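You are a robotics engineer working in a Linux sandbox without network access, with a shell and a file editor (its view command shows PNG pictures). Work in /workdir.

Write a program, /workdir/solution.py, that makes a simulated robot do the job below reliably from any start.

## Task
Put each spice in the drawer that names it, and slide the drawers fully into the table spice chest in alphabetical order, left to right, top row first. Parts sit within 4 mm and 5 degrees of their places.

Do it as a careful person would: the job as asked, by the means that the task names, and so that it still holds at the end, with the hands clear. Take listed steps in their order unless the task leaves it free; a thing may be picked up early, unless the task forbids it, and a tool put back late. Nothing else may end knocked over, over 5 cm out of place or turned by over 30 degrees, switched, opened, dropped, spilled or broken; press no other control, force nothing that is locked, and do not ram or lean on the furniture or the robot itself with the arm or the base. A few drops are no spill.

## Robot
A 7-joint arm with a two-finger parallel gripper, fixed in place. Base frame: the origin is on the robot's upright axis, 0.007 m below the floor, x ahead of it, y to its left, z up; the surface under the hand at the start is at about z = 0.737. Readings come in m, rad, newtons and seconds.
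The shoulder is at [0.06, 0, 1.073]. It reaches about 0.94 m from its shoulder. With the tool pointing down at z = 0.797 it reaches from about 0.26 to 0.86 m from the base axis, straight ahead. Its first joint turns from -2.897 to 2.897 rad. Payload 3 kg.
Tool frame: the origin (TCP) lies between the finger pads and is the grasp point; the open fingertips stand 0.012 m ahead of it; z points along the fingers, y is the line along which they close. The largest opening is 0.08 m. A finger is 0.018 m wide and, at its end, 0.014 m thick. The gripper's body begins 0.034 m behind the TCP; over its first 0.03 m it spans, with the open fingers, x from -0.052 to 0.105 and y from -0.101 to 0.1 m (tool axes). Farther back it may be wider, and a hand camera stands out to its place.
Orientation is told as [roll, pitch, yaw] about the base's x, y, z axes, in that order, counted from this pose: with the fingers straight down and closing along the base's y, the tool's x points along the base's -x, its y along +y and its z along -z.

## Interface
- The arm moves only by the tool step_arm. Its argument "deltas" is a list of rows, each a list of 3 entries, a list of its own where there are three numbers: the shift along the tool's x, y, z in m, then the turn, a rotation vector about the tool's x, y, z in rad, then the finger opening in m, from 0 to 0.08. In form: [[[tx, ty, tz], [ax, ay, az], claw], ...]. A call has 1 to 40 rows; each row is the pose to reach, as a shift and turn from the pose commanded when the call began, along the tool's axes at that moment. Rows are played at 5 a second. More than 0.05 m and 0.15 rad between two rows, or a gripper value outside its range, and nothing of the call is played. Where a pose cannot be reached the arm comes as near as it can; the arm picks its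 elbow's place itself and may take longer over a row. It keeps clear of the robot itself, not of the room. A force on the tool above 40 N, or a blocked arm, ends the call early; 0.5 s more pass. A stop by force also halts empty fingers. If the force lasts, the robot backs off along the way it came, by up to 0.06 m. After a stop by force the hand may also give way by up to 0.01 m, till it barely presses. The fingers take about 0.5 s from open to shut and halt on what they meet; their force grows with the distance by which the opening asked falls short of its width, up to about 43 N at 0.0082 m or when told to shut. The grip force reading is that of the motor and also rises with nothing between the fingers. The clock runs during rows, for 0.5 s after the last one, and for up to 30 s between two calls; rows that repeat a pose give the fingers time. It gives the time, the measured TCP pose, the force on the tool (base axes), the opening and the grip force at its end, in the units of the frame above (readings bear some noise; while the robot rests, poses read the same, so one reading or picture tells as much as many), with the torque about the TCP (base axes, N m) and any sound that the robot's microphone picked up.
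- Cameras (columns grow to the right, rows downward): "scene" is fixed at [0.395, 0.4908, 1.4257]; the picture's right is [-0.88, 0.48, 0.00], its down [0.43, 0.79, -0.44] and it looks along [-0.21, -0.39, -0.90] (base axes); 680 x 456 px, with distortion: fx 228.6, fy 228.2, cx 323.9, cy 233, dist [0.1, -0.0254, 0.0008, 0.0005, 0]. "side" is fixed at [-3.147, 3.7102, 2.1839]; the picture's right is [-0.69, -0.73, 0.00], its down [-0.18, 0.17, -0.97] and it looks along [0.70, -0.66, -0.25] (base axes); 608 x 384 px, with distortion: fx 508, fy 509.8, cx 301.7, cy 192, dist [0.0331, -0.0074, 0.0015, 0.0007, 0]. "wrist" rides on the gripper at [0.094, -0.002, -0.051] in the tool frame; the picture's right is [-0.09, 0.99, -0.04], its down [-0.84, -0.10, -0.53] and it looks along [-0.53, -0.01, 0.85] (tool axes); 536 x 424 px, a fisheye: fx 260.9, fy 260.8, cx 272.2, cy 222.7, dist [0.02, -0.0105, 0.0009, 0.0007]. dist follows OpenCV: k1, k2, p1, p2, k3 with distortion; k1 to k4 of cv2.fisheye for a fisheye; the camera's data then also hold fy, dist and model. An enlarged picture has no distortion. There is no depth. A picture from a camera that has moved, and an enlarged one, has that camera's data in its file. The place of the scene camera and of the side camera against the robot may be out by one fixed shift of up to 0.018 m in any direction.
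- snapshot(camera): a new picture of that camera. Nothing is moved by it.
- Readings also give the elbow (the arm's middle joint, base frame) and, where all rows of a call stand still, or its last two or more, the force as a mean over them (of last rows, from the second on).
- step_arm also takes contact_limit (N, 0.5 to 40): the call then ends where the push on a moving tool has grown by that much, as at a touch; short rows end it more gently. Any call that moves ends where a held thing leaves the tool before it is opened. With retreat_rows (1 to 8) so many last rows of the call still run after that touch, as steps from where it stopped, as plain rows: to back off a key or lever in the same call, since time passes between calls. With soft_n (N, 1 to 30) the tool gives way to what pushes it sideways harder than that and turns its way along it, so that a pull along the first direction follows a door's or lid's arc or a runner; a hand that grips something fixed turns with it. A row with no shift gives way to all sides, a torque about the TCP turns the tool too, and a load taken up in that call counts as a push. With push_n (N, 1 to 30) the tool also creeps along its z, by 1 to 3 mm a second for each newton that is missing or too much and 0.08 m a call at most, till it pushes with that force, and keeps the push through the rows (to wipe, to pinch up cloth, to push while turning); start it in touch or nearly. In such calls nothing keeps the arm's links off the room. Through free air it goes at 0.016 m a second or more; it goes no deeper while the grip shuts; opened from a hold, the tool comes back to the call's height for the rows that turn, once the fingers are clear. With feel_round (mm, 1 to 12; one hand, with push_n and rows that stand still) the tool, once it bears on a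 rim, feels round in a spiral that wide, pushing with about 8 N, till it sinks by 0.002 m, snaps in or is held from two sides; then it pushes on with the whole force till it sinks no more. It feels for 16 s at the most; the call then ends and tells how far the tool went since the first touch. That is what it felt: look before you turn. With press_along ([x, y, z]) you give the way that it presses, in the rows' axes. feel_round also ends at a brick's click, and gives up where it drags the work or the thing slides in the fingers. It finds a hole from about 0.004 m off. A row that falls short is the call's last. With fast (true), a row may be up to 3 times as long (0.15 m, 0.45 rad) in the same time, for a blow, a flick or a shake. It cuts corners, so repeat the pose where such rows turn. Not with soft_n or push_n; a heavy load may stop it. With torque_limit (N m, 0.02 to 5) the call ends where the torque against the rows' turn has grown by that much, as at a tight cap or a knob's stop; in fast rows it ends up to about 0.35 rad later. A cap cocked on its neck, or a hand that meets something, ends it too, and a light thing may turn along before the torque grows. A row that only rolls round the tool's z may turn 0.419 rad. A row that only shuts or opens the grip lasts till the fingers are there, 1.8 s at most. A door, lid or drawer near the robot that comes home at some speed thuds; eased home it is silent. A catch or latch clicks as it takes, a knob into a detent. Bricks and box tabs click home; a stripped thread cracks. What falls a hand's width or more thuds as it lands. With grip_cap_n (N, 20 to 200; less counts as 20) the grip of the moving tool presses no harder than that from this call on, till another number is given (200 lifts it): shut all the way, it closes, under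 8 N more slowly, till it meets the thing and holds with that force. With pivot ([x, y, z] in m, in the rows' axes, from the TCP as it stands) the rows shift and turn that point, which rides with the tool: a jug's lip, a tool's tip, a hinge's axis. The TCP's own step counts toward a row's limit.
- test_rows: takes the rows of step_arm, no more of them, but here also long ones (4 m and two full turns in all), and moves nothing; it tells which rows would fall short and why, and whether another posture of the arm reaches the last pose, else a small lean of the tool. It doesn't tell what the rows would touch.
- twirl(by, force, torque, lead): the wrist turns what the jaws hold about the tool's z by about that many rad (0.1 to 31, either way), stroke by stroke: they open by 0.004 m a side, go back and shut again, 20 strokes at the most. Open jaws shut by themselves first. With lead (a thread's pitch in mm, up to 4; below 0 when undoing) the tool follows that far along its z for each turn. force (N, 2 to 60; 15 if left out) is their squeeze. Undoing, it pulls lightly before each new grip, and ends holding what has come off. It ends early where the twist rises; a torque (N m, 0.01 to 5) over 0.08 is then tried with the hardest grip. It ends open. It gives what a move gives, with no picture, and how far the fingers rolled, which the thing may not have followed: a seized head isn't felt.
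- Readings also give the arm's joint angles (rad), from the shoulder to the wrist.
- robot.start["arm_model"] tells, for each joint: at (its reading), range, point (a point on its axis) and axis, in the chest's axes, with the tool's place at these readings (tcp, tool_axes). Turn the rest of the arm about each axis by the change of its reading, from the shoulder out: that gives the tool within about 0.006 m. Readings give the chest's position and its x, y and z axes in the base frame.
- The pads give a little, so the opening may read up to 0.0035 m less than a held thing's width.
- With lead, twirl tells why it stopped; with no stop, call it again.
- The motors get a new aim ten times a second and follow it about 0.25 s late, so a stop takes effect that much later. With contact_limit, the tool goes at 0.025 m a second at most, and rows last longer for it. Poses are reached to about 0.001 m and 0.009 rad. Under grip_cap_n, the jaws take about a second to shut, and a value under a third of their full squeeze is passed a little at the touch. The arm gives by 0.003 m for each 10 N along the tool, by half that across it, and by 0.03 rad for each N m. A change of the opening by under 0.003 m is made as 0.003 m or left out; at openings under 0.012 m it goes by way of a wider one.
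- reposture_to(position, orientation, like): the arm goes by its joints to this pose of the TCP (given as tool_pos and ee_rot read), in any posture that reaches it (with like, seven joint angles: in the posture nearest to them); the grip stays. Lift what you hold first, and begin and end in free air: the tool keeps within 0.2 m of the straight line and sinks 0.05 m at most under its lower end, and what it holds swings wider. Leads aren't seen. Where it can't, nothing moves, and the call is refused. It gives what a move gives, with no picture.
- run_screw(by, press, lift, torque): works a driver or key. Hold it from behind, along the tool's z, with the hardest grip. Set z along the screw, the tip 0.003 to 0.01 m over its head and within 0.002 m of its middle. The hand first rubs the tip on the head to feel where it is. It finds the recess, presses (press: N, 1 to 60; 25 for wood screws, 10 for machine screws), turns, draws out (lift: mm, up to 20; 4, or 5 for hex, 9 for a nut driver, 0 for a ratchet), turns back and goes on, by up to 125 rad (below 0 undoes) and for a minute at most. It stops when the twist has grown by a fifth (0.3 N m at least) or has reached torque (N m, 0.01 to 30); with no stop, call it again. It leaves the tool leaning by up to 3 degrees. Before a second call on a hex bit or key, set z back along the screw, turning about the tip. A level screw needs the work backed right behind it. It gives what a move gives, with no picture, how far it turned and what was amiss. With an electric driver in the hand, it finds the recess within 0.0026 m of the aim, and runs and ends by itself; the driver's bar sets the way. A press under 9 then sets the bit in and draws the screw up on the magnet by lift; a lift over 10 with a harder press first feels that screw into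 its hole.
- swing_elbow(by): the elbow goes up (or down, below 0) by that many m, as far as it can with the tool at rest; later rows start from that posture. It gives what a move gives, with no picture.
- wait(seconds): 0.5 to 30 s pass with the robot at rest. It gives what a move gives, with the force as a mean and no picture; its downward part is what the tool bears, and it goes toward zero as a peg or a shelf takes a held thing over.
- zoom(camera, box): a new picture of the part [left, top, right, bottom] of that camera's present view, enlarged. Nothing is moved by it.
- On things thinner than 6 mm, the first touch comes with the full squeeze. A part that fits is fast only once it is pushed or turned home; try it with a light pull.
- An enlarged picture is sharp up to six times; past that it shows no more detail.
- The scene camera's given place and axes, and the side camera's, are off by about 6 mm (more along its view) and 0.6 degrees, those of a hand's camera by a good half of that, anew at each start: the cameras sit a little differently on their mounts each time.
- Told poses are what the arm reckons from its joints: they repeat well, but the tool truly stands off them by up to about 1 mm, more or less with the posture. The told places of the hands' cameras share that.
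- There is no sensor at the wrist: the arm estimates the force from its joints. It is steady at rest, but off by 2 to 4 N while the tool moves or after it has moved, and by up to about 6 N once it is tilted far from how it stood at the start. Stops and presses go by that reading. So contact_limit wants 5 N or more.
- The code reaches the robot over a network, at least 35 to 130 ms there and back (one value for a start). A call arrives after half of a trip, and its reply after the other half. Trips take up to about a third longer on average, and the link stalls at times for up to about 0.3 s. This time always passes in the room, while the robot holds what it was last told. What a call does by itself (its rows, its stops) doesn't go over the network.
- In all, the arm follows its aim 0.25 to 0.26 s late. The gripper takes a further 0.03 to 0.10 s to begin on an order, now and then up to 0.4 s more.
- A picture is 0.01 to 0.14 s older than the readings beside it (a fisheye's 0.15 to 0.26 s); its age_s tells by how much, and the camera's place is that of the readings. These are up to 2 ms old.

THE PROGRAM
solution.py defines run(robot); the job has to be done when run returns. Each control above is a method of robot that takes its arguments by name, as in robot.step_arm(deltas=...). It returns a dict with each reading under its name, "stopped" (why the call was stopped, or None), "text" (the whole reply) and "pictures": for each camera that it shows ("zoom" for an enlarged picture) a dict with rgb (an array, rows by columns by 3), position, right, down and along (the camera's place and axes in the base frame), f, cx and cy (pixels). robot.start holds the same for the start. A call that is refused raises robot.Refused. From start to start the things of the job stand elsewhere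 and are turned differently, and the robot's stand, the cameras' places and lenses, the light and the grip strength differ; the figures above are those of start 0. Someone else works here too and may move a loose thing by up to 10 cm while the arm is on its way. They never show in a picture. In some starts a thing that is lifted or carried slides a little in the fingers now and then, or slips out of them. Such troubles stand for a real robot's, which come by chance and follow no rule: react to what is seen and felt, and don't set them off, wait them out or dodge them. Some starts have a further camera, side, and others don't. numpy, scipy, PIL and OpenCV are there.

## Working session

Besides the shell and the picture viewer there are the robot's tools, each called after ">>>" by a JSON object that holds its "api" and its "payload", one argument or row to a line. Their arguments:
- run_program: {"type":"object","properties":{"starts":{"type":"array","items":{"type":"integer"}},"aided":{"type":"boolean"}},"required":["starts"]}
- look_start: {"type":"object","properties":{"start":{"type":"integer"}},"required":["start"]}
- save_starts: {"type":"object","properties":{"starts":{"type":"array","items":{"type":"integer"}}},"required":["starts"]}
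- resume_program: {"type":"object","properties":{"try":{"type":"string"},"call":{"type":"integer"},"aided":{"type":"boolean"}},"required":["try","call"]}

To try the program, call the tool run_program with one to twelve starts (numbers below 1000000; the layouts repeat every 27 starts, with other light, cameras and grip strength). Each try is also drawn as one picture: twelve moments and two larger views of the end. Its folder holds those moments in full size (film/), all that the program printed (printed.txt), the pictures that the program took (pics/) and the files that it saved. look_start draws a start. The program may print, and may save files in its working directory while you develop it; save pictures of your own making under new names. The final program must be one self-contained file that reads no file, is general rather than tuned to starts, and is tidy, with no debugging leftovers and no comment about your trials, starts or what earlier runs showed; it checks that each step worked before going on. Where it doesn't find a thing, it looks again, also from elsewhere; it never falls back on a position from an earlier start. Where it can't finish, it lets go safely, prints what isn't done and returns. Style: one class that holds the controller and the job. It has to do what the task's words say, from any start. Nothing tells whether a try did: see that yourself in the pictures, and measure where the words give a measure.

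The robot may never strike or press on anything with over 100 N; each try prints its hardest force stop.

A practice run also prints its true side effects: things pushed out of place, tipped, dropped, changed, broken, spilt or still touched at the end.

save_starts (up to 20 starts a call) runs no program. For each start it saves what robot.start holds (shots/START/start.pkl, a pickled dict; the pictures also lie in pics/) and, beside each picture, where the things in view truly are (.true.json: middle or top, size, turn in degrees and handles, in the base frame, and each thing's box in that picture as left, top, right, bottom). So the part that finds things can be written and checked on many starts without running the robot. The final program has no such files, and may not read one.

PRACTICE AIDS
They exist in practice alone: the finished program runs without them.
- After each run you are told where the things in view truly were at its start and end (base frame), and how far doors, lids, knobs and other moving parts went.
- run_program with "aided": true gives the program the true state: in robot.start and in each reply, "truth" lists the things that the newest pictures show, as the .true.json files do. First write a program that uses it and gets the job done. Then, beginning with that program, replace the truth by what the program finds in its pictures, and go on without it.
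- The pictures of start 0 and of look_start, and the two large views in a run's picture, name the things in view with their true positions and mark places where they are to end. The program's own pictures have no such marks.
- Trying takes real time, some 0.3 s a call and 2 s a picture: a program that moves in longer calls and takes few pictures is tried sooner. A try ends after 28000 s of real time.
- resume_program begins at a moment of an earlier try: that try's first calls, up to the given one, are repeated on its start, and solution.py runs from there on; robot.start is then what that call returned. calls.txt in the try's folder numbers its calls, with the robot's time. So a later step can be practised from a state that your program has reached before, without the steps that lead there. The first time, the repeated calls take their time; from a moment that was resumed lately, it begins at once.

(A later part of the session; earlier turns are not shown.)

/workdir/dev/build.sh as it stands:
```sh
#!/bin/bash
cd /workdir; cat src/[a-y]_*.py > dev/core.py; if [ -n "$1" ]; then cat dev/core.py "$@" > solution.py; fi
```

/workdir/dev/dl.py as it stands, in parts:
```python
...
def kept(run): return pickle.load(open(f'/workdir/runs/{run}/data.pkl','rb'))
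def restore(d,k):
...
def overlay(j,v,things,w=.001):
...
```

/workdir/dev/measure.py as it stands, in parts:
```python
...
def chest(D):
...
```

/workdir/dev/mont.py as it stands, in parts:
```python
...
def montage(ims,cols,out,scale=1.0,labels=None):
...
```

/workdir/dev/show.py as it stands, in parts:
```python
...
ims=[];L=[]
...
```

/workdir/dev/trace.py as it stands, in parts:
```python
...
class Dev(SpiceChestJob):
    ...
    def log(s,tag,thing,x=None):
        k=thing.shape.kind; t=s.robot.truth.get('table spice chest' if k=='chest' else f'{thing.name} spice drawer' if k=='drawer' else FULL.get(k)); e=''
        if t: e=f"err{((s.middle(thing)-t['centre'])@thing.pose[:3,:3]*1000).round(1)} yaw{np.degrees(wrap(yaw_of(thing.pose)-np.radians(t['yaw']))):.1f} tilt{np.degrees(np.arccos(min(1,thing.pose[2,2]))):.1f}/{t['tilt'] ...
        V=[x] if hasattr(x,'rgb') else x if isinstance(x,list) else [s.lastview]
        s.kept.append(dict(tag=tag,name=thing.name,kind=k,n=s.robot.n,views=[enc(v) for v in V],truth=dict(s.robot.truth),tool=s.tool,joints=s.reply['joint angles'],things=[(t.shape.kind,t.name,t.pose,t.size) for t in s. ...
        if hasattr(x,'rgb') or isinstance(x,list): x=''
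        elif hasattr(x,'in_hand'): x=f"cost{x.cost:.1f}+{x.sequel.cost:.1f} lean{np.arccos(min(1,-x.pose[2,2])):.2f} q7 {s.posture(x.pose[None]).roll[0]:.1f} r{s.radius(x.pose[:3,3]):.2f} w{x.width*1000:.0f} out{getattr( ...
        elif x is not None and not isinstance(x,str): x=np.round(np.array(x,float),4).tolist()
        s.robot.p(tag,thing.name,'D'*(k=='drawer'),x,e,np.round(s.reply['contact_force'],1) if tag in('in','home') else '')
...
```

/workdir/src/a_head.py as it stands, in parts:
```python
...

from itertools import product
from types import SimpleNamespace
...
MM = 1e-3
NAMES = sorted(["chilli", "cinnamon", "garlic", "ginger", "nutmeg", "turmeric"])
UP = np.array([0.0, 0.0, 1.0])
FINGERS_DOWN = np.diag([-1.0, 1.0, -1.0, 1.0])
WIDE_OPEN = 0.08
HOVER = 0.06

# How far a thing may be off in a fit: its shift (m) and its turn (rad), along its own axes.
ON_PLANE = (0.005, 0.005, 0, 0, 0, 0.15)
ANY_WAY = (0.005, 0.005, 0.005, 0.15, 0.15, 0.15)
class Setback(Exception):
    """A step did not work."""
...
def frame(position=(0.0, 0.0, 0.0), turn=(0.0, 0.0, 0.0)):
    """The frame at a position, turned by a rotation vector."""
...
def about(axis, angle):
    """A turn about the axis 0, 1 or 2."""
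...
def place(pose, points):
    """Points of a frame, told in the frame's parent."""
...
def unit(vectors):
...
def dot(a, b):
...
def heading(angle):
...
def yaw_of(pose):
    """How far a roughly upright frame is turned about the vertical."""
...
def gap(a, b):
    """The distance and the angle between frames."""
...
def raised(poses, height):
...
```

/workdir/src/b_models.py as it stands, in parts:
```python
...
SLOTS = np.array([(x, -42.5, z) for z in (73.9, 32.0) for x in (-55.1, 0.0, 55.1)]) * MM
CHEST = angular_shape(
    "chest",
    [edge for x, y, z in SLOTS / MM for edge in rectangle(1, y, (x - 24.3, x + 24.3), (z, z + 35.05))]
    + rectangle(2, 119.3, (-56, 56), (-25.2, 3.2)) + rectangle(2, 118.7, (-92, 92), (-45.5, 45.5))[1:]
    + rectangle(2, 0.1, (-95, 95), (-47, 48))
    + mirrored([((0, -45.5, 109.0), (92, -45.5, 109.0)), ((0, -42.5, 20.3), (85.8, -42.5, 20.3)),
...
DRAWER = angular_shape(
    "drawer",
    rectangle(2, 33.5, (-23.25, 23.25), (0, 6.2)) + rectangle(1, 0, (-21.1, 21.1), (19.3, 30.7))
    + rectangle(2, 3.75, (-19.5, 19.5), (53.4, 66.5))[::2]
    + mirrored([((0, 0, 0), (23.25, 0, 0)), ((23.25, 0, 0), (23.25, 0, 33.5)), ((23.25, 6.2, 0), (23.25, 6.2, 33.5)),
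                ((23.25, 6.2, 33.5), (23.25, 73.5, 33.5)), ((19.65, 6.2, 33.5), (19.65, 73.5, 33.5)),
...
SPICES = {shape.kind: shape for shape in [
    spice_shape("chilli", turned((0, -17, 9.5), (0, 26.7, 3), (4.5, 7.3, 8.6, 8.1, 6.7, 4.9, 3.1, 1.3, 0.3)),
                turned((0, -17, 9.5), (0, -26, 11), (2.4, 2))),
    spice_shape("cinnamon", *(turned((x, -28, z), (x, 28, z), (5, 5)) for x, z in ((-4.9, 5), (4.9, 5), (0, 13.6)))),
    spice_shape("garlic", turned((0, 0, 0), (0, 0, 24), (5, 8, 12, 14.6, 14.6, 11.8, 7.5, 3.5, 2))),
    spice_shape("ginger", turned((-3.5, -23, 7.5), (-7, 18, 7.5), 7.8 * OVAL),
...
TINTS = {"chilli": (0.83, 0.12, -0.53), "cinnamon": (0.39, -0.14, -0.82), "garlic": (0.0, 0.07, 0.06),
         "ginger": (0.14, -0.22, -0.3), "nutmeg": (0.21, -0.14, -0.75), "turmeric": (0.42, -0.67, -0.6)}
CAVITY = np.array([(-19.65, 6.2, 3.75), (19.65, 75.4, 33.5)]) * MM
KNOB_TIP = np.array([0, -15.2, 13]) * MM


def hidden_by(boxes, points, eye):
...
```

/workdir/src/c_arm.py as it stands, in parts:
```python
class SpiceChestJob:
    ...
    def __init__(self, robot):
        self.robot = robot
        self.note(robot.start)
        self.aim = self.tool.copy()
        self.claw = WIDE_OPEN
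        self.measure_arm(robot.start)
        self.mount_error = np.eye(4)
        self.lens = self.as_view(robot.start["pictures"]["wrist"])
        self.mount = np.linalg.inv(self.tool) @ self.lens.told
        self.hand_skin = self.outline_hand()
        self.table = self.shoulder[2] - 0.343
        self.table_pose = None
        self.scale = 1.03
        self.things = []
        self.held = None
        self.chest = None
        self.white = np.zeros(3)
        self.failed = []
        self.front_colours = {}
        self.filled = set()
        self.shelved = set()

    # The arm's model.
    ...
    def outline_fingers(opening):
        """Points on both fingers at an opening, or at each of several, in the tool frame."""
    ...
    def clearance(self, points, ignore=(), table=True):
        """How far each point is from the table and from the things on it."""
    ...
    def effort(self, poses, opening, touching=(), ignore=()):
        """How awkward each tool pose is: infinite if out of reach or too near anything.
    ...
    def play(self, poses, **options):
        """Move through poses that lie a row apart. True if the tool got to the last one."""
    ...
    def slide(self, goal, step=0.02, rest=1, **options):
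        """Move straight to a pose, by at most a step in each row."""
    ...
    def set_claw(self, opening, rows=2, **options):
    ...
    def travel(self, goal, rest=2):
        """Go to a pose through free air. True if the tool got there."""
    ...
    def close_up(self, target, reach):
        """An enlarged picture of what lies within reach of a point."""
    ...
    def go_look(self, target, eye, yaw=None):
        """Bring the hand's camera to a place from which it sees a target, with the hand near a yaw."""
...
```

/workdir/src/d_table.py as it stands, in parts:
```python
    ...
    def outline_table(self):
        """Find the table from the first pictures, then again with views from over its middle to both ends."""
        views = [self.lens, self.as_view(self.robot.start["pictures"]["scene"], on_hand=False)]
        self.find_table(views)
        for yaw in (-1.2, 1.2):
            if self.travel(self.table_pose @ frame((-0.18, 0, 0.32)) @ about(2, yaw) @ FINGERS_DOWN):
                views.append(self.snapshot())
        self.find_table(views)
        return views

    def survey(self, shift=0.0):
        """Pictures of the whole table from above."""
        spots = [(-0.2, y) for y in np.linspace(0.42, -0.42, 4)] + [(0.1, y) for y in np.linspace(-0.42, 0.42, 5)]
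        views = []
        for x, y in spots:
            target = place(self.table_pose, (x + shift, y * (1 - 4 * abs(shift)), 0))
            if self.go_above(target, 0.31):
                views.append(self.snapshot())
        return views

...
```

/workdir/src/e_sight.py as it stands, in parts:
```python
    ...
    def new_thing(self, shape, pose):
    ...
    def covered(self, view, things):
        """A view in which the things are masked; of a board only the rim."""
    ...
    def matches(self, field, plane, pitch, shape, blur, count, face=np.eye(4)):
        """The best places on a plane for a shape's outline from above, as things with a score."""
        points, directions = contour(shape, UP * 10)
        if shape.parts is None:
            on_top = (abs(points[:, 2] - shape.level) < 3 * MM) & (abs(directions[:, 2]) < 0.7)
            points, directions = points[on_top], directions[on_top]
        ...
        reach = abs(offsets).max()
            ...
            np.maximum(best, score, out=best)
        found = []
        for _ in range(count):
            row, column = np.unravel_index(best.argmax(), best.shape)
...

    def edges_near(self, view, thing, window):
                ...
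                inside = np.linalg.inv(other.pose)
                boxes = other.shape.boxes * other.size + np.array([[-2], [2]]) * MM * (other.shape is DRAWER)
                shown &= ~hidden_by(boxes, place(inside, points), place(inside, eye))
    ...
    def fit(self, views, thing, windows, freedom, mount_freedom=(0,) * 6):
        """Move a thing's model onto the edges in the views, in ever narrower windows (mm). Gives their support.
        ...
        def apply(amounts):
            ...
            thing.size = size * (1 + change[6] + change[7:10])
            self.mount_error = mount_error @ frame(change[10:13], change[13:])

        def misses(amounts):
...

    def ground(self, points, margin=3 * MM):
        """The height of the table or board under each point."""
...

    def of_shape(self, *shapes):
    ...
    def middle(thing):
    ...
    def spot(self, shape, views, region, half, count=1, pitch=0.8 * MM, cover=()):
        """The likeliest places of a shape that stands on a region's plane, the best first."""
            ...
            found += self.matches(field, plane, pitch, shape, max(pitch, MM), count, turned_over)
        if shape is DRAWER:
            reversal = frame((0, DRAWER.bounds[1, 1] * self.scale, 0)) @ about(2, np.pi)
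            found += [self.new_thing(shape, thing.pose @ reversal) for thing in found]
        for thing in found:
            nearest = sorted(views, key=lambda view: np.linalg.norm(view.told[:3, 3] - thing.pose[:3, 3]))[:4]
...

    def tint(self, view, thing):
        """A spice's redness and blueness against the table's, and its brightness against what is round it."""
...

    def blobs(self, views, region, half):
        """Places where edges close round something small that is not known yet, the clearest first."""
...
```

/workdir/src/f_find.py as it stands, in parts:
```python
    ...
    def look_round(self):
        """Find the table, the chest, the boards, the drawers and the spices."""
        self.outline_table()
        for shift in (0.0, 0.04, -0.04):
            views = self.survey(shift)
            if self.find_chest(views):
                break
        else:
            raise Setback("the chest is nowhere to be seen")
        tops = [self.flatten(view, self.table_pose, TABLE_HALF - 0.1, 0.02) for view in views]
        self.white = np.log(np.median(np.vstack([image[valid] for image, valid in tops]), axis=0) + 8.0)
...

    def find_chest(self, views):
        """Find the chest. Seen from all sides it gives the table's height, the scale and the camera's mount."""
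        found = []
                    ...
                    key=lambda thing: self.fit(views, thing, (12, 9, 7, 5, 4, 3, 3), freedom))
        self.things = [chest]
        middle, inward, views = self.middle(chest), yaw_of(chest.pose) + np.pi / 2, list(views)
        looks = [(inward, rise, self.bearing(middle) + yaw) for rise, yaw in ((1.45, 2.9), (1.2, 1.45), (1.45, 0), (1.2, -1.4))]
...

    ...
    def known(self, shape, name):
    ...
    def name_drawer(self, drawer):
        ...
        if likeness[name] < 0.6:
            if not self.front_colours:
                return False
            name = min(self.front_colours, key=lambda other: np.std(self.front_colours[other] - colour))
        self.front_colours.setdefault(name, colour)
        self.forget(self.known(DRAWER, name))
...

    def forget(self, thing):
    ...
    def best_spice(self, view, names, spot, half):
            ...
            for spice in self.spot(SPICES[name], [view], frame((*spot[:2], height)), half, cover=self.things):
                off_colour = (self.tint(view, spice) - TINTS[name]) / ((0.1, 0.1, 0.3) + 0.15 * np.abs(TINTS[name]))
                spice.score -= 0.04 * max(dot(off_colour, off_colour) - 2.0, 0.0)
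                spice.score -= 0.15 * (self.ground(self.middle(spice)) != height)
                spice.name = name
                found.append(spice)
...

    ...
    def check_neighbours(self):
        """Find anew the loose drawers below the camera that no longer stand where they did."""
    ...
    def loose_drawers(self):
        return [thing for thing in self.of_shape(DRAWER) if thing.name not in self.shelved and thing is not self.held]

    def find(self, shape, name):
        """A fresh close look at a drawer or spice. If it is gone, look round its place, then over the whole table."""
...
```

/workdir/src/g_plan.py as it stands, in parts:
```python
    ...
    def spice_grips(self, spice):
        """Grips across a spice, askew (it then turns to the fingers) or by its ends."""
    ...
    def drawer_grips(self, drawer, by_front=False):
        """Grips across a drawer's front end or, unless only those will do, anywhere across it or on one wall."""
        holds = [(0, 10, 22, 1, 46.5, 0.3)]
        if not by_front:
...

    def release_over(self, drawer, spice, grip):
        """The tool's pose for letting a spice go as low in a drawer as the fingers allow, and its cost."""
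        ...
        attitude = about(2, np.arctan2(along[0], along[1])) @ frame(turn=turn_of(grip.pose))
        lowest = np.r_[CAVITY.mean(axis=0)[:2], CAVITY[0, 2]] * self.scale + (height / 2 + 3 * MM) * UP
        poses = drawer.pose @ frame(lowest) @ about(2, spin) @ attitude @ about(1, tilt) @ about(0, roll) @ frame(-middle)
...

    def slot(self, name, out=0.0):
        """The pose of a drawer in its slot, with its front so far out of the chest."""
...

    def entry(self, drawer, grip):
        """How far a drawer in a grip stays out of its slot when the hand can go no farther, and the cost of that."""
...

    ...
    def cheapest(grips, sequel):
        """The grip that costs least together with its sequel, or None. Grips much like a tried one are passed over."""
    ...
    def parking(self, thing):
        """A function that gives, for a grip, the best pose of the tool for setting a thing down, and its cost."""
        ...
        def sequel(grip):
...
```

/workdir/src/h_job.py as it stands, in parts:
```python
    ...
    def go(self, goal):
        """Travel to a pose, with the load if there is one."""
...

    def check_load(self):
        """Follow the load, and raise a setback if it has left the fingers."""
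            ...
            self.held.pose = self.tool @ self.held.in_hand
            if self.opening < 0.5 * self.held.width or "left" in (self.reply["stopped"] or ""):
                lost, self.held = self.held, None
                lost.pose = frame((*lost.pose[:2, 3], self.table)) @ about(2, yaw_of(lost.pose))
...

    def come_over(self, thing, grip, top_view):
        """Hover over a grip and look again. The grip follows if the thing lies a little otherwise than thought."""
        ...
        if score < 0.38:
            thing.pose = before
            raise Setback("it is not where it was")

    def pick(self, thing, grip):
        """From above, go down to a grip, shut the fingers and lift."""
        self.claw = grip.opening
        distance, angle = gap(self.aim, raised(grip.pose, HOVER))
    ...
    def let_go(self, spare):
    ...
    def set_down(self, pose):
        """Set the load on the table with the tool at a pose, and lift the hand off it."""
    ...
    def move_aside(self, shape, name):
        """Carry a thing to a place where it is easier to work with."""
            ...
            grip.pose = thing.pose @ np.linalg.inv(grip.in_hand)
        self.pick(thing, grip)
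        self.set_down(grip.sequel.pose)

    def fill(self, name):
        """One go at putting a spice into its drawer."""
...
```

```bash
cd /workdir && ls runs | tail -5 && ls runs/012_start3 && cat runs/012_start3/log.txt | tail -75 && cat dev/dl.py dev/show.py
```

```text
010_start33
010_start34
010_start35
011_start3
012_start3
calls.txt
data.pkl
film
film.png
log.txt
pics
printed.txt
solution.py
148 filled nutmeg D  err[ 0.6  0.2 -0.2] yaw0.1 tilt0.0/0 age0 
151 fill turmeric  cost1.0+1.7 lean0.00 q7 -0.7 r0.69 w15 out0 err[-0.9 -0.3  0.4] yaw0.3 tilt0.0/0 age0 
153 hover turmeric  0.9186 err[-0.6 -0.  -0.4] yaw0.7 tilt8.6/0 age0 
156 grip turmeric  [0.0129, 0.0145] err[ 0.3 -0.4 -0.5] yaw-0.3 tilt8.6/0 age0 
159 over turmeric D 0.9517 err[-0.1 -0.3 -0.2] yaw0.2 tilt0.0/0 age0 
165 filled turmeric D  err[-0.1 -0.  -0.2] yaw0.2 tilt0.0/0 age0 
168 shelve chilli D cost0.7+0.5 lean0.20 q7 -0.1 r0.59 w46 out30 err[-0.2  0.2 -0.2] yaw-0.3 tilt0.0/0 age0 
170 hover chilli D 0.7654 err[-0.5  0.1 -0.2] yaw-0.3 tilt0.0/0 age0 
173 grip chilli D [0.0462, 0.0461] err[-0.5  0.1 -0.2] yaw-0.3 tilt0.0/0 age0 
177 pre chilli D  err[-0.2 -0.2 -0.2] yaw-0.1 tilt0.2/0 age0 
177 in hand chilli D 0.8456 err[-0.1  0.3 -0.7] yaw-0.3 tilt0.4/0 age0 
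177 chest None  0.8186 err[-0.  -0.1 -0.5] yaw0.1 tilt0.0/0 age0 
180 in chilli D 1.0 err[0.2 1.1 0.6] yaw0.1 tilt0.2/0 age0 [-1.6 -2.1 -1.8]
184 push chilli D  err[0.2 1.1 0.6] yaw0.1 tilt0.2/0 age0 
185 home chilli D [1.0, 0.001] err[-0.2 -2.   0.2] yaw1.1 tilt0.0/0 age0 [-4.9 -4.9 -0.1]
187 after chilli D  err[-0.2 -2.   0.2] yaw1.1 tilt0.0/0 age0 
187 chest None  0.0 err[-0.  -0.1 -0.5] yaw1.1 tilt0.0/0 age0 
190 shelve cinnamon D cost0.8+0.6 lean0.20 q7 0.4 r0.42 w46 out30 err[-0.   0.4 -0.2] yaw-0.3 tilt0.0/0 age0 
192 hover cinnamon D 0.7536 err[ 0.1  0.5 -0.2] yaw-0.3 tilt0.0/0 age0 
195 grip cinnamon D [0.0462, 0.0461] err[ 0.1  0.5 -0.2] yaw-0.3 tilt0.0/0 age0 
199 pre cinnamon D  err[0.5 0.2 0.1] yaw-0.2 tilt0.3/0 age0 
199 in hand cinnamon D 0.8401 err[ 0.5  0.4 -0.5] yaw-0.2 tilt0.5/0 age0 
199 chest None  0.8424 err[-0.2  0.7 -0.7] yaw0.5 tilt0.0/0 age0 
202 in cinnamon D 1.0 err[-0.5  0.5 -0. ] yaw0.6 tilt0.1/0 age0 [-1.  -1.5 -0.3]
206 push cinnamon D  err[-0.5  0.5 -0. ] yaw0.6 tilt0.1/0 age0 
207 home cinnamon D [1.0, 0.0011] err[ 1.1 -1.8 -1. ] yaw0.5 tilt0.0/2 age0 [-5.5 -3.5 -2.8]
209 after cinnamon D  err[ 1.1 -0.3  0. ] yaw0.5 tilt0.0/0 age0 
209 chest None  0.0 err[-0.2  0.7 -0.7] yaw0.5 tilt0.0/0 age0 
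212 shelve garlic D cost0.8+0.6 lean0.20 q7 0.7 r0.53 w46 out30 err[ 0.3  0.1 -0.2] yaw0.1 tilt0.0/0 age0 
214 hover garlic D 0.7044 err[ 0.2 -0.7 -0.2] yaw0.1 tilt0.0/0 age0 
217 grip garlic D [0.0462, 0.0461] err[ 0.2 -0.7 -0.2] yaw0.1 tilt0.0/0 age0 
221 pre garlic D  err[-0.  -1.7 -0.6] yaw0.2 tilt0.1/0 age0 
221 in hand garlic D 0.8105 err[-0.1  0.6 -0.7] yaw0.2 tilt0.1/0 age0 
221 chest None  0.8457 err[ 0.2  0.6 -0.5] yaw0.5 tilt0.0/0 age0 
224 in garlic D 1.0 err[0.2 1.  0.1] yaw-0.3 tilt0.1/0 age0 [ 0.7 -0.2 -0.9]
228 push garlic D  err[0.2 1.  0.1] yaw-0.3 tilt0.1/0 age0 
229 home garlic D [1.0, 0.0001] err[-0.4 -1.   0.3] yaw-0.5 tilt0.0/0 age0 [-6.1 -4.8 -0.9]
231 after garlic D  err[-0.4 -1.   0.3] yaw-0.5 tilt0.0/0 age0 
231 chest None  0.0 err[-0.5 -0.1 -0.5] yaw-0.5 tilt0.0/0 age0 
234 shelve ginger D cost1.0+2.3 lean0.30 q7 0.4 r0.54 w46 out45 err[-0.7 -0.3 -0.2] yaw-0.5 tilt0.0/0 age0 
236 hover ginger D 0.7601 err[-0.2 -0.4 -0.2] yaw-0.5 tilt0.0/0 age0 
239 grip ginger D [0.0462, 0.0461] err[-0.4  0.6 -0.2] yaw-0.5 tilt0.0/0 age0 
244 pre ginger D  err[-0.   0.2  0. ] yaw0.2 tilt0.2/0 age0 
244 in hand ginger D 0.7955 err[ 0.3  0.4 -0.7] yaw0.2 tilt0.2/0 age0 
244 chest None  0.6667 err[-0.8  0.4 -0.2] yaw-0.4 tilt0.0/0 age0 
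247 in ginger D 1.0 err[0.5 1.7 1.8] yaw-0.3 tilt0.2/4 age0 [-1.9 -0.8 -0.2]
251 push ginger D  err[0.5 1.7 1.8] yaw-0.3 tilt0.2/4 age0 
252   ! step_arm stopped in row 21: the force on the tool changed by as much as was asked; the commanded pose now lies on the row's line, as far along as the tool got [] [-2.2 -1.7 -0.4] [-0.78  1.11  0.82  1.94 -2.04  0.06 -2.33]
252 home ginger D [0.0, -0.0] err[ 0.4 -2.4  1. ] yaw0.6 tilt0.0/0 age0 [-2.2 -1.7 -0.4]
254 after ginger D  err[ 0.4 -2.4  1. ] yaw0.6 tilt0.0/0 age0 
254 chest None  0.0 err[ 0.7 -1.  -0.2] yaw0.6 tilt0.0/0 age0 
257 shelve nutmeg D cost1.2+1.9 lean0.40 q7 -0.8 r0.74 w46 out50 err[ 0.6  0.4 -0.2] yaw0.1 tilt0.0/0 age0 
259 hover nutmeg D 0.7847 err[ 0.5  0.6 -0.2] yaw0.0 tilt0.0/0 age0 
262 grip nutmeg D [0.0462, 0.0461] err[ 0.2 -0.3 -0.2] yaw0.0 tilt0.0/0 age0 
267 pre nutmeg D  err[ 0.4 -0.  -0.8] yaw-0.2 tilt0.1/0 age0 
267 in hand nutmeg D 0.8961 err[ 0.3  0.2 -1.1] yaw-0.3 tilt0.3/0 age0 
267 chest None  0.6736 err[ 0.1 -0.1 -0.2] yaw0.0 tilt0.0/0 age0 
270 in nutmeg D 1.0 err[0.3 1.4 2.1] yaw0.1 tilt0.3/5 age0 [-2.  -1.7  1.2]
276 push nutmeg D  err[0.3 1.4 2.1] yaw0.1 tilt0.3/5 age0 
277   ! step_arm stopped in row 8: the force on the tool changed by as much as was asked; the commanded pose now lies on the row's line, as far along as the tool got [] [-3.6 -0.8  0.5] [-0.86  1.12  0.8   1.83 -2.47 -0.11 -1.97]
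277 home nutmeg D [0.0, -0.0467] err[-1.  49.7  2. ] yaw0.0 tilt0.0/5 age0 [-3.6 -0.8  0.5]
279 after nutmeg D  err[-0.2 49.   2. ] yaw0.0 tilt0.0/5 age0 
279 chest None  0.0 err[-0.6 -0.8 -0.2] yaw0.0 tilt0.0/0 age0 
283 shelve turmeric D cost1.5+1.9 lean0.40 q7 1.7 r0.45 w46 out50 err[-0.2 -0.1 -0.2] yaw0.2 tilt0.0/0 age0 
286 hover turmeric D 0.7533 err[ 0.   0.3 -0.2] yaw0.2 tilt0.0/0 age0 
289 grip turmeric D [0.0462, 0.0461] err[ 0.5  1.2 -0.2] yaw0.2 tilt0.0/0 age0 
293 pre turmeric D  err[ 0.1  1.  -0.9] yaw-0.1 tilt0.2/0 age0 
293 in hand turmeric D 0.8094 err[ 0.2  0.1 -1.3] yaw-0.2 tilt0.3/0 age0 
293 chest None  0.2851 err[-0.4  0.   0.3] yaw0.2 tilt0.0/0 age0 
296 in turmeric D 1.0 err[0.3 1.6 2.3] yaw0.3 tilt0.1/5 age0 [-2.  -1.8 -1.6]
300 push turmeric D  err[0.3 1.6 2.3] yaw0.3 tilt0.1/5 age0 
301   ! step_arm stopped in row 7: the force on the tool changed by as much as was asked; the commanded pose now lies on the row's line, as far along as the tool got [] [-2.9 -3.3  1.5] [-0.4   0.74  0.53  2.01  1.06  0.09  1.26]
301 home turmeric D [0.0, -0.0482] err[ 1.  50.5  2.4] yaw0.2 tilt0.0/5 age0 [-2.9 -3.3  1.5]
303 after turmeric D  err[ 0.3 49.8  2.4] yaw0.2 tilt0.0/5 age0 
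303 chest None  0.0 err[ 0.4 -0.7  0.3] yaw0.2 tilt0.0/0 age0 
import os; os.environ['OMP_NUM_THREADS']=os.environ['OPENBLAS_NUM_THREADS']='1'
import sys,pickle,glob,time,os; sys.path.insert(0,'/workdir/dev')
from core import *; from mont import montage
np.set_printoptions(suppress=True,linewidth=200,precision=4)
FULL=dict(chilli='dried chilli',cinnamon='cinnamon bundle',garlic='small garlic bulb',ginger='ginger root',nutmeg='large nutmeg',turmeric='turmeric finger')
class Fake:
    def __init__(s,st): s.start=st
def runs(): return sorted(glob.glob('/workdir/data/*.pkl'),key=lambda f:int(os.path.basename(f)[:-4]))
def dec(d):
    v=SimpleNamespace(**d); v.rgb=cv2.imdecode(v.rgb,-1); v.free=cv2.imdecode(v.free,-1); return SpiceChestJob.with_slopes(v)
def load(f):
    d=pickle.load(open(f,'rb')); d['n']=os.path.basename(f)[:-4]
    for v in d['views']: v['view']=dec(v['view'])
    return d
def bgr(im): return np.ascontiguousarray(np.clip(im,0,255).astype(np.uint8)[...,::-1])

def tagged(d,t): return [v['view'] for v in d['views'] if v['tag']==t]
def job(d):
    j=SpiceChestJob(Fake(d['start'])); f=f'/workdir/cache/t{d["n"]}.pkl'
    if os.path.exists(f): j.table_pose=pickle.load(open(f,'rb'))
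    else:
        j.find_table([j.lens,j.as_view(d['start']['pictures']['scene'],False)]+tagged(d,'table')); pickle.dump(j.table_pose,open(f,'wb'))
    return j
def pmap(f,xs):
    import multiprocessing as mp
    cv2.setNumThreads(1)
    with mp.Pool(2) as p: return p.map(f,xs,1)
def files(): return [f'/workdir/data/{n}.pkl' for n in sys.argv[1:]] or runs()
def caljob(d):
    j=job(d); p,s,j.mount_error=pickle.load(open(f'/workdir/cache/c{d["n"]}.pkl','rb')); j.scale=s[0]; j.chest=j.new_thing(CHEST,p); j.things=[j.chest]; j.table=j.table_pose[2,3]=p[2,3]; return j
def true_drawer(j,t): return frame((*t['centre'][:2],j.table))@about(2,np.radians(t['yaw']))@frame((0,-.0319*j.scale,0))
def survey_truth(d): return {**d['truth'],**[v for v in d['views'] if v['tag']=='chest'][-1]['truth']}
def fulljob(d):
    j=caljob(d)
    for k,p,s in pickle.load(open(f'/workdir/cache/d{d["n"]}.pkl','rb')):
        t=j.new_thing(dict(drawer=DRAWER,board=BOARD)[k],p); t.size=s; j.things.append(t)
        if k=='board': t.size[2]=1
    return j
def spice_err(j,t,tr):
    c=np.array(tr['centre'])+(heading(np.radians(tr['yaw'])-np.pi/2)*.005 if t.shape.kind=='chilli' else 0)
    return np.linalg.norm(place(t.pose,(0,0,t.shape.level))[:2]-c[:2])*1000
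SHAPES=dict(chest=CHEST,drawer=DRAWER,board=BOARD,**SPICES)
def kept(run): return pickle.load(open(f'/workdir/runs/{run}/data.pkl','rb'))
def restore(d,k):
    j=SpiceChestJob(Fake(d['start'])); vars(j).update(k['state']); j.tool=j.aim=k['tool']
    for kind,name,pose,size in k['things']:
        t=j.new_thing(SHAPES[kind],pose); t.size=size; t.name=name; j.things.append(t)
    j.chest=j.things[0]; j.reply=dict(j.reply); j.reply['joint angles']=k.get('joints') or [0]*6+[j.posture(j.tool[None]).roll[0]]
    return j,j.known(SHAPES[k['kind']],k['name']),[dec(v) for v in k['views']]
def overlay(j,v,things,w=.001):
    im=bgr(v.rgb); im[v.free==0]=im[v.free==0]//2+(60,0,0)
    for t in things:
        e=j.edges_near(v,t,w)
        if e:
            for u,s in zip(j.project(v,place(t.pose,e.local*t.size)),e.support): cv2.circle(im,tuple((u*8).astype(int).tolist()),12,(0,255,0) if s>.4 else (0,0,255),-1,cv2.LINE_AA,3)
    return im
from dl import *
# show.py cols scale run:tag[:name] ...
ims=[];L=[]
for a in sys.argv[3:]:
    run,tag,*name=a.split(':'); d=kept(run)
    for k in d['kept']:
        if (k['tag']==tag or str(k['n'])==tag) and (not name or k['name']==name[0]):
            j,t,V=restore(d,k)
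            for v in V: ims.append(overlay(j,v,[x for x in (t,j.chest) if x])); L.append(f"{run} {k['n']} {k['tag']} {k['name']}")
            if tag.isdigit(): break
montage(ims,int(sys.argv[1]),'view/a.png',float(sys.argv[2]),L)
```

```bash
cd /workdir && bash dev/build.sh && cd dev && cd .. && python dev/show.py 3 0.75 012_start3:chest:None 2>&1 | tail -1; python - <<'E'
import sys; sys.path.insert(0,'dev')
from dl import *
d=kept('012_start3'); ims=[];L=[]
for k in d['kept']:
    if k['tag']=='chest' and k['n'] in (199,244,293):
        j,t,V=restore(d,k)
        for v in V: ims.append(overlay(j,v,[j.chest])); L.append(str(k['n'])); print(v.rgb.shape)
montage(ims,3,'view/a.png',0.7,L)
E
```

```text
ValueError: max() iterable argument is empty
(536, 536, 3)
(536, 536, 3)
(536, 536, 3)
```

View /workdir/view/a.png

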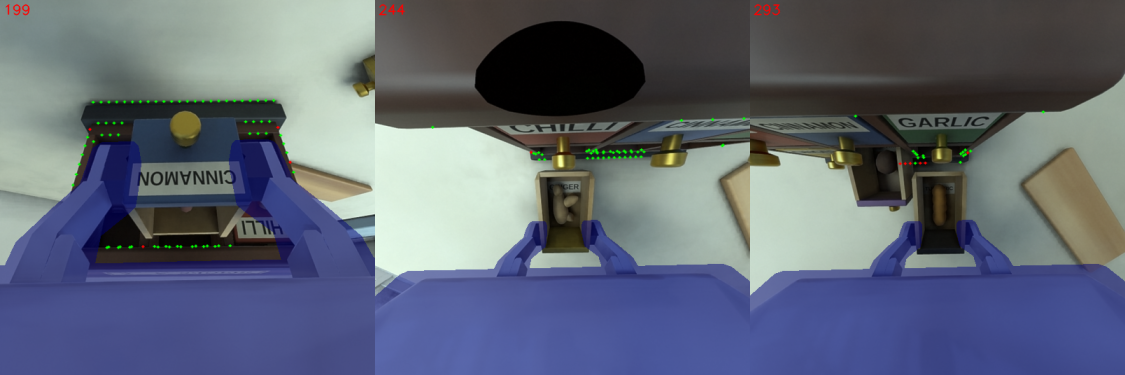

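```bash
cd /workdir && python - <<'E'
import re
def sub(f,a,b,n=1):
    s=open(f).read(); assert a in s,(f,a); open(f,'w').write(s.replace(a,b) if n==0 else s.replace(a,b,n))
sub('src/a_head.py','from itertools import product','from collections import Counter\nfrom itertools import product')
sub('src/a_head.py','HOVER = 0.06\n','HOVER = 0.06\nFLUSH = 1.5 * MM\nMOST_TRIES = 7\n')
sub('src/c_arm.py','        self.shelved = set()\n','        self.protrusion = {}\n        self.tries = Counter()\n')
sub('src/e_sight.py','* MM * (other.shape is DRAWER)','* MM * (1 if other.shape is DRAWER else -1)')
sub('src/f_find.py','thing.name not in self.shelved','thing.name not in self.protrusion')
sub('src/f_find.py','''        for shift in (0.0, 0.04, -0.04):
            views = self.survey(shift)
            if self.find_chest(views):
                break
        else:
            raise Setback("the chest is nowhere to be seen")
''','''        views = self.search_chest()
''')
sub('src/f_find.py','''    def find_chest(self, views):
''','''    def search_chest(self):
        """Survey the table till the chest is found. Gives the survey's views."""
        for shift in (0.0, 0.04, -0.04):
            views = self.survey(shift)
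            if self.find_chest(views):
                return views
        raise Setback("the chest is nowhere to be seen")

    def find_chest(self, views):
''')
sub('src/f_find.py','''        found = []
        for lift in (-0.012''','''        self.things = [thing for thing in self.things if thing.shape is not CHEST and thing.name not in self.protrusion]
        found, mount_error = [], self.mount_error
        for lift in (-0.012''')
sub('src/f_find.py','        self.things = [chest]\n','        self.things.insert(0, chest)\n')
sub('src/f_find.py','            self.mount_error = np.eye(4)\n','            self.mount_error = mount_error\n')
sub('src/f_find.py','''            if not self.front_colours:
                return False
            name = min(self.front_colours, key=lambda other: np.std(self.front_colours[other] - colour))
''','''            unlike = {name: np.std(known - colour) for name, known in self.front_colours.items()}
            name = min(unlike, key=unlike.get, default=None)
            if name is None or name in self.protrusion or unlike[name] > 0.12:
                return False
''')
sub('src/f_find.py','''                off_colour = (self.tint(view, spice) - TINTS[name]) / ((0.1, 0.1, 0.3) + 0.15 * np.abs(TINTS[name]))
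                spice.score -= 0.04 * max(dot(off_colour, off_colour) - 2.0, 0.0)
                spice.score -= 0.15 * (self.ground(self.middle(spice)) != height)
''','''                spice.score -= self.off_colour(view, spice) + 0.15 * (self.ground(self.middle(spice)) != height)
''')
sub('src/e_sight.py','''    def blobs(''','''    def off_colour(self, view, spice):
        """What a spice's score loses for its tint."""
        wanted = TINTS[spice.shape.kind]
        misfit = (self.tint(view, spice) - wanted) / ((0.1, 0.1, 0.3) + 0.15 * np.abs(wanted))
        return 0.04 * max(dot(misfit, misfit) - 2.0, 0.0)

    def blobs(''')
open('src/f_find.py','a').write('''
    def holds_spice(self, drawer, view):
        """Whether a close picture from above shows a drawer's spice lying on its floor."""
        floor = drawer.pose @ frame(FLOOR_MIDDLE * self.scale)
        spice = self.spot(SPICES[drawer.name], [view], floor, np.ptp(CAVITY, axis=0)[:2] * self.scale / 2, 2)[0]
        self.log("inside", spice, (spice.score, self.off_colour(view, spice)))
        return spice.score > 0.35

    def inspect_chest(self):
        """Measure the chest from the front, and how far each drawer stands out of it."""
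        for attempt in range(3):
            if attempt:
                self.search_chest()
            face, inward = place(self.chest.pose, SLOTS.mean(axis=0) + 0.017 * UP), yaw_of(self.chest.pose) + np.pi / 2
            views = []
            for side, rise in ((-0.55, 0.65), (0.55, 0.65), (0, 0.5), (0, 0.9), (-0.7, 1.0), (0.7, 1.0)):
                eye = face + 0.25 * (UP * np.sin(rise) - heading(inward + side) * np.cos(rise))
                if len(views) < 2 and self.go_look(face, eye):
                    views.append(self.close_up(face, 0.12))
            if self.refit(views, self.chest, (8, 6, 4, 3, 2, 1.5, 1, 1), ON_PLANE, 0.55):
                break
        for name in list(self.protrusion):
            self.measure_protrusion(name, views)
        self.log("slots", self.chest, views)

    def measure_protrusion(self, name, views):
        """Find a drawer along its slot. If it isn't there, it has to be looked for in front of the chest."""
        self.forget(self.known(DRAWER, name))
        drawer = max((self.new_thing(DRAWER, self.resting(name, out)) for out in np.arange(0, 0.068, 2 * MM)),
                     key=lambda thing: self.fit(views, thing, (2,), (1e-5,)))
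        self.things.append(drawer)
        drawer.name = name
        if self.refit(views, drawer, (2, 1.5, 1, 1), (0.5 * MM, 3 * MM, 0.3 * MM), 0.55):
            self.protrusion[name] = -(np.linalg.inv(self.slot(name)) @ drawer.pose)[1, 3]
        else:
            del self.protrusion[name]
            drawer.pose = self.slot(name, 0.1)
            drawer.pose[2, 3] = self.table
''')
sub('src/e_sight.py','''    def ground(''','''    def refit(self, views, thing, windows, freedom, least):
        """Fit a thing anew, unless the edges give less than the least support. True if they did bear it out."""
        pose = thing.pose
        score = self.fit(views, thing, windows, freedom)
        self.log("refit", thing, score)
        if score < least:
            thing.pose = pose
        return score >= least

    def ground(''')
sub('src/b_models.py','KNOB_TIP =','FLOOR_MIDDLE = np.r_[CAVITY.mean(axis=0)[:2], CAVITY[0, 2]]\nKNOB_TIP =')
sub('src/g_plan.py','np.r_[CAVITY.mean(axis=0)[:2], CAVITY[0, 2]]','FLOOR_MIDDLE')
sub('src/g_plan.py','holds = [(0, 10, 22,','holds = [(0, 7, 22,')
sub('src/g_plan.py','''    def entry(''','''    def resting(self, name, out):
        """The pose of a drawer left so far out of its slot. From half way out, its front sinks by the slot's play."""
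        droop = 2 * MM / (73.5 * MM - out / self.scale) * (out > 38 * MM * self.scale)
        return raised(self.slot(name), -0.7 * MM) @ about(0, droop) @ frame((0, -out, 0))

    def entry(''')
s=open('src/h_job.py').read()
s=s[:s.index('    def fill(')]+'''    def back_off(self):
        """Move the hand a little way off whatever it is near."""
        front = -self.chest.pose[:3, 1]
        ways = unit(np.array([UP, -self.aim[:3, 2], UP + front, front]))
        poses = frame(np.multiply.outer(np.linspace(0.01, 0.05, 5), ways)) @ self.aim
        skin = np.vstack([self.hand_skin, self.outline_fingers(self.opening)])
        room = self.clearance(place(poses, skin), self.loose_drawers() + self.of_shape(*SPICES.values()), table=False)
        self.slide(poses[-1, np.minimum(room.min(axis=-1), 2 * MM).sum(axis=0).argmax()])

    def recover(self):
        """After a setback, get the hand clear and set down what it holds."""
        self.back_off()
        for _ in range(3):
            if self.held:
                grip = SimpleNamespace(pose=self.aim, in_hand=self.held.in_hand, opening=self.opening + 0.014)
                try:
                    self.set_down(self.parking(self.held)(grip).pose)
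                except Setback:
                    self.back_off()
        if self.held:
            self.slide(raised(self.aim, self.table - self.held.pose[2, 3]), step=0.005, contact_limit=6)
            self.held = None
            self.let_go(0.014)
            self.back_off()

    # The job.

    def look_inside(self, name):
        """Look into a drawer and note whether its spice is there."""
        drawer, view = self.find(DRAWER, name)
        if self.holds_spice(drawer, view):
            self.filled.add(name)
            self.forget(self.known(SPICES[name], name))
        else:
            self.filled.discard(name)
        return drawer, view

    def fill(self, name):
        """One go at putting a spice into its drawer."""
        drawer = self.known(DRAWER, name)
        if drawer is None or name in self.lifted:
            drawer, _ = self.look_inside(name) if name in self.lifted else self.find(DRAWER, name)
        if name in self.filled:
            return
        if not self.drawer_grips(drawer, by_front=True) and self.tries[self.fill, name] < 3:
            return self.move_aside(DRAWER, name)
        spice, view = self.find(SPICES[name], name)
        if not self.check_neighbours():
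            return

        def release(grip):
            return self.release_over(drawer, spice, grip)

        grip = self.cheapest(self.spice_grips(spice), release)
        if grip is None:
            return self.ease_filling(spice, drawer)
        self.log("fill", spice, grip)
        self.come_over(spice, grip, view)
        grip = self.cheapest([other for other in self.spice_grips(spice) if gap(other.pose, grip.pose)[1] < 0.2], release)
        if grip is None:
            raise Setback("the spice lies otherwise than it seemed")
        self.lifted.add(name)
        self.pick(spice, grip)
        grip.width = self.opening
        self.go(release(grip).above)
        view = self.covered(self.close_up(self.middle(drawer), 0.07), [spice])
        if not self.refit([view], drawer, (3, 2, 1.5, 1, 1), ON_PLANE, 0.6):
            drawer, _ = self.find(DRAWER, name)
            if not np.isfinite(release(grip).cost):
                raise Setback("the drawer has been moved out of the spice's reach")
            self.go(release(grip).above)
        target = release(grip)
        self.slide(target.above)
        self.slide(target.pose, step=0.005, contact_limit=6)
        self.let_go(8 * MM)
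        self.slide(target.above)
        self.look_inside(name)
        if name not in self.filled:
            raise Setback("the spice does not show in its drawer")

    def ease_filling(self, spice, drawer):
        """No grip brings a spice into its drawer: move whatever is most in the way."""
        over = drawer.pose @ frame(FLOOR_MIDDLE + 0.045 * UP) @ about(2, (-np.pi / 2, np.pi / 2)) @ FINGERS_DOWN
        neighbour = self.nearest_drawer(self.middle(spice), 0.1)
        if self.effort(over, 0.03).min() > 2.5:
            self.move_aside(DRAWER, drawer.name)
        elif neighbour and not self.spice_grips(spice):
            self.move_aside(DRAWER, neighbour.name)
        else:
            self.move_aside(spice.shape, spice.name)

    def nearest_drawer(self, point, reach, other_than=None):
        distances = [(np.hypot(*(self.middle(drawer) - point)[:2]), drawer)
                     for drawer in self.loose_drawers() if drawer is not other_than]
        return min([(reach, None), *distances], key=lambda pair: pair[0])[1]

    def insert(self, name):
        """One go at carrying a drawer to its slot and setting it in as far as the hand can."""
        if self.tries[self.insert, name] > 1 or not self.protrusion:
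            self.inspect_chest()
        was_filled = name in self.filled
        drawer, view = self.look_inside(name)
        if was_filled and name not in self.filled or not self.check_neighbours():
            return
        grip = self.cheapest(self.drawer_grips(drawer, by_front=True), lambda grip: self.entry(drawer, grip))
        if grip is None:
            in_the_way = self.nearest_drawer(self.slot(name, 0.07)[:3, 3], 0.11, drawer)
            return self.move_aside(DRAWER, (in_the_way or drawer).name)
        self.log("shelve", drawer, grip)
        self.come_over(drawer, grip, view)
        self.pick(drawer, grip)
        self.go(self.slot(name, LINED_UP * self.scale) @ np.linalg.inv(drawer.in_hand))
        for limit in (6, 7, 9):
            hand = self.line_up(drawer)
            self.slide(self.slot(name, 84 * MM * self.scale) @ hand, step=0.005)
            self.slide(self.slot(name, grip.sequel.out) @ hand, step=0.004, contact_limit=limit)
            out = -(np.linalg.inv(self.slot(name)) @ self.tool @ drawer.in_hand)[1, 3]
            if out < 52 * MM * self.scale or self.has_slipped():
                break
            self.slide(self.slot(name, LINED_UP * self.scale) @ hand, step=0.005)
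        else:
            self.failed.append(self.aim)
            raise Setback("the drawer does not go into its slot")
        self.held, drawer.pose, self.protrusion[name] = None, self.resting(name, min(out, 0.06)), out
        self.set_claw(drawer.width + 8 * MM, rows=3)
        self.log("in", drawer, out)
        self.slide(self.slot(name, out + 0.05) @ hand, step=0.012)
        self.inspect_chest()

    def line_up(self, drawer):
        """In front of the slot, measure how the drawer sits in the fingers. Gives the tool's pose in its frame."""
        self.check_load()
        views = [self.close_up(self.middle(drawer), 0.06)]
        if not self.refit(views, drawer, (6, 4, 3, 2, 1.5, 1, 0.7), (MM, 4 * MM, 4 * MM, 0.1, 0.01, 0.01), 0.6):
            raise Setback("the drawer sits askew in the fingers")
        drawer.in_hand = np.linalg.inv(self.tool) @ drawer.pose
        if place(np.linalg.inv(drawer.pose), views[0].told[:3, 3])[1] < 0:
            views.append(self.close_up(place(self.chest.pose, SLOTS.mean(axis=0)), 0.12))
            if not self.refit(views, self.chest, (3, 2, 1.5, 1, 0.7), (2 * MM, 2 * MM, 0.5 * MM, 0, 0, 0.01), 0.5):
                raise Setback("the chest is not where it was")
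        hand = np.linalg.inv(drawer.in_hand)
        self.slide(self.slot(drawer.name, LINED_UP * self.scale) @ hand, step=0.005)
        return hand

    def push_home(self, name):
        """Push a drawer in by its knob with the shut fingers. They rise at first, to lift a sunken front."""
        drawer, out = self.known(DRAWER, name), self.protrusion[name]
        push = self.push(drawer, out)
        if not np.isfinite(push.cost):
            raise Setback("the fingers can't get at the knob")
        sunk = (place(self.slot(name, out), KNOB_TIP) - place(self.resting(name, out), KNOB_TIP))[2] + 2 * MM
        self.set_claw(0.0, grip_cap_n=20)
        self.go(raised(self.slot(name, out + 0.012), -sunk) @ push.pose)
        outs = np.linspace(out + 0.012, -FLUSH, int(out / (2.5 * MM)) + 7)
        lifts = np.interp(outs, (min(out - 0.015, 0.034), out), (0.0, -sunk))
        way = raised(self.slot(name, outs), lifts) @ push.pose
        self.play(np.concatenate([way, way[-1:]]), contact_limit=5 + 3 * self.tries[self.push_home, name])
        self.log("home", drawer, (np.linalg.inv(self.slot(name)) @ self.tool @ np.linalg.inv(push.pose))[1, 3])
        self.slide(frame(-0.03 * self.chest.pose[:3, 1]) @ self.aim)
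        self.inspect_chest()

    def open_steps(self):
        """The steps that are not done, in their order."""
        steps = [(self.fill, name) for name in NAMES if name not in self.filled]
        for name in NAMES:
            if self.protrusion.get(name, np.inf) > FLUSH:
                steps.append((self.push_home if name in self.protrusion else self.insert, name))
        return steps

    def run(self):
        """Do the job, and tell what is left undone."""
        try:
            self.look_round()
            while steps := [step for step in self.open_steps() if self.tries[step] < MOST_TRIES]:
                action, name = steps[0]
                self.tries[action, name] += 1
                try:
                    action(name)
                except (Setback, self.robot.Refused) as setback:
                    print(f"{name}: {setback}")
                    self.recover()
            self.travel(self.overview(0.0))
        except (Setback, self.robot.Refused) as setback:
            print(f"Stopped: {setback}")
        for action, name in self.open_steps():
            print(f"Not done: {action.__name__.replace('_', ' ')} the {name} drawer")
'''
open('src/h_job.py','w').write(s)
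sub('src/h_job.py','''    def check_load(self):''','''    def has_slipped(self):
        return self.opening < 0.5 * self.held.width or "left" in (self.reply["stopped"] or "")

    def check_load(self):''')
sub('src/h_job.py','''            if self.opening < 0.5 * self.held.width or "left" in (self.reply["stopped"] or ""):
''','''            if self.has_slipped():
''')
sub('src/h_job.py','''            thing.pose = before
            raise Setback("it is not where it was")
''','''            thing.pose = before
            self.failed.append(grip.pose)
            raise Setback("it is not where it was")
        if thing.shape is DRAWER:
            grip.pose = thing.pose @ np.linalg.inv(grip.in_hand)
''')
sub('src/h_job.py','''        if shape is DRAWER:
            grip.pose = thing.pose @ np.linalg.inv(grip.in_hand)
        self.pick(thing, grip)
''','''        self.pick(thing, grip)
''')
sub('src/c_arm.py','        self.filled = set()\n','        self.lifted = set()\n        self.filled = set()\n')
sub('src/b_models.py','KNOB_TIP = np.array([0, -15.2, 13]) * MM\n','KNOB_TIP = np.array([0, -15.2, 13]) * MM\nLINED_UP = 97 * MM\n')
sub('src/d_table.py','self.travel(self.table_pose @ frame((-0.18, 0, 0.32)) @ about(2, yaw) @ FINGERS_DOWN)','self.travel(self.overview(yaw))')
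sub('src/d_table.py','''    def survey(''','''    def overview(self, yaw):
        """A pose of the tool high over the table, clear of everything."""
        return self.table_pose @ frame((-0.18, 0, 0.32)) @ about(2, yaw) @ FINGERS_DOWN

    def survey(''')
# dev logging
sub('dev/trace.py',"        if hasattr(x,'rgb') or isinstance(x,list): x=''\n","        if tag=='slots': x=str({k[:3]:round(v*1000,1) for k,v in s.protrusion.items()}).replace('np.float64','')\n        elif hasattr(x,'rgb') or isinstance(x,list): x=''\n")
sub('dev/trace.py',"        s.kept.append(dict(tag=tag,","        if tag=='refit' and (k=='drawer' and thing.name in s.protrusion): V=[]\n        s.kept.append(dict(pose=thing.pose,tag=tag,")
E
bash dev/build.sh dev/trace.py && python -c "import solution"
```

```text
(no output)
```

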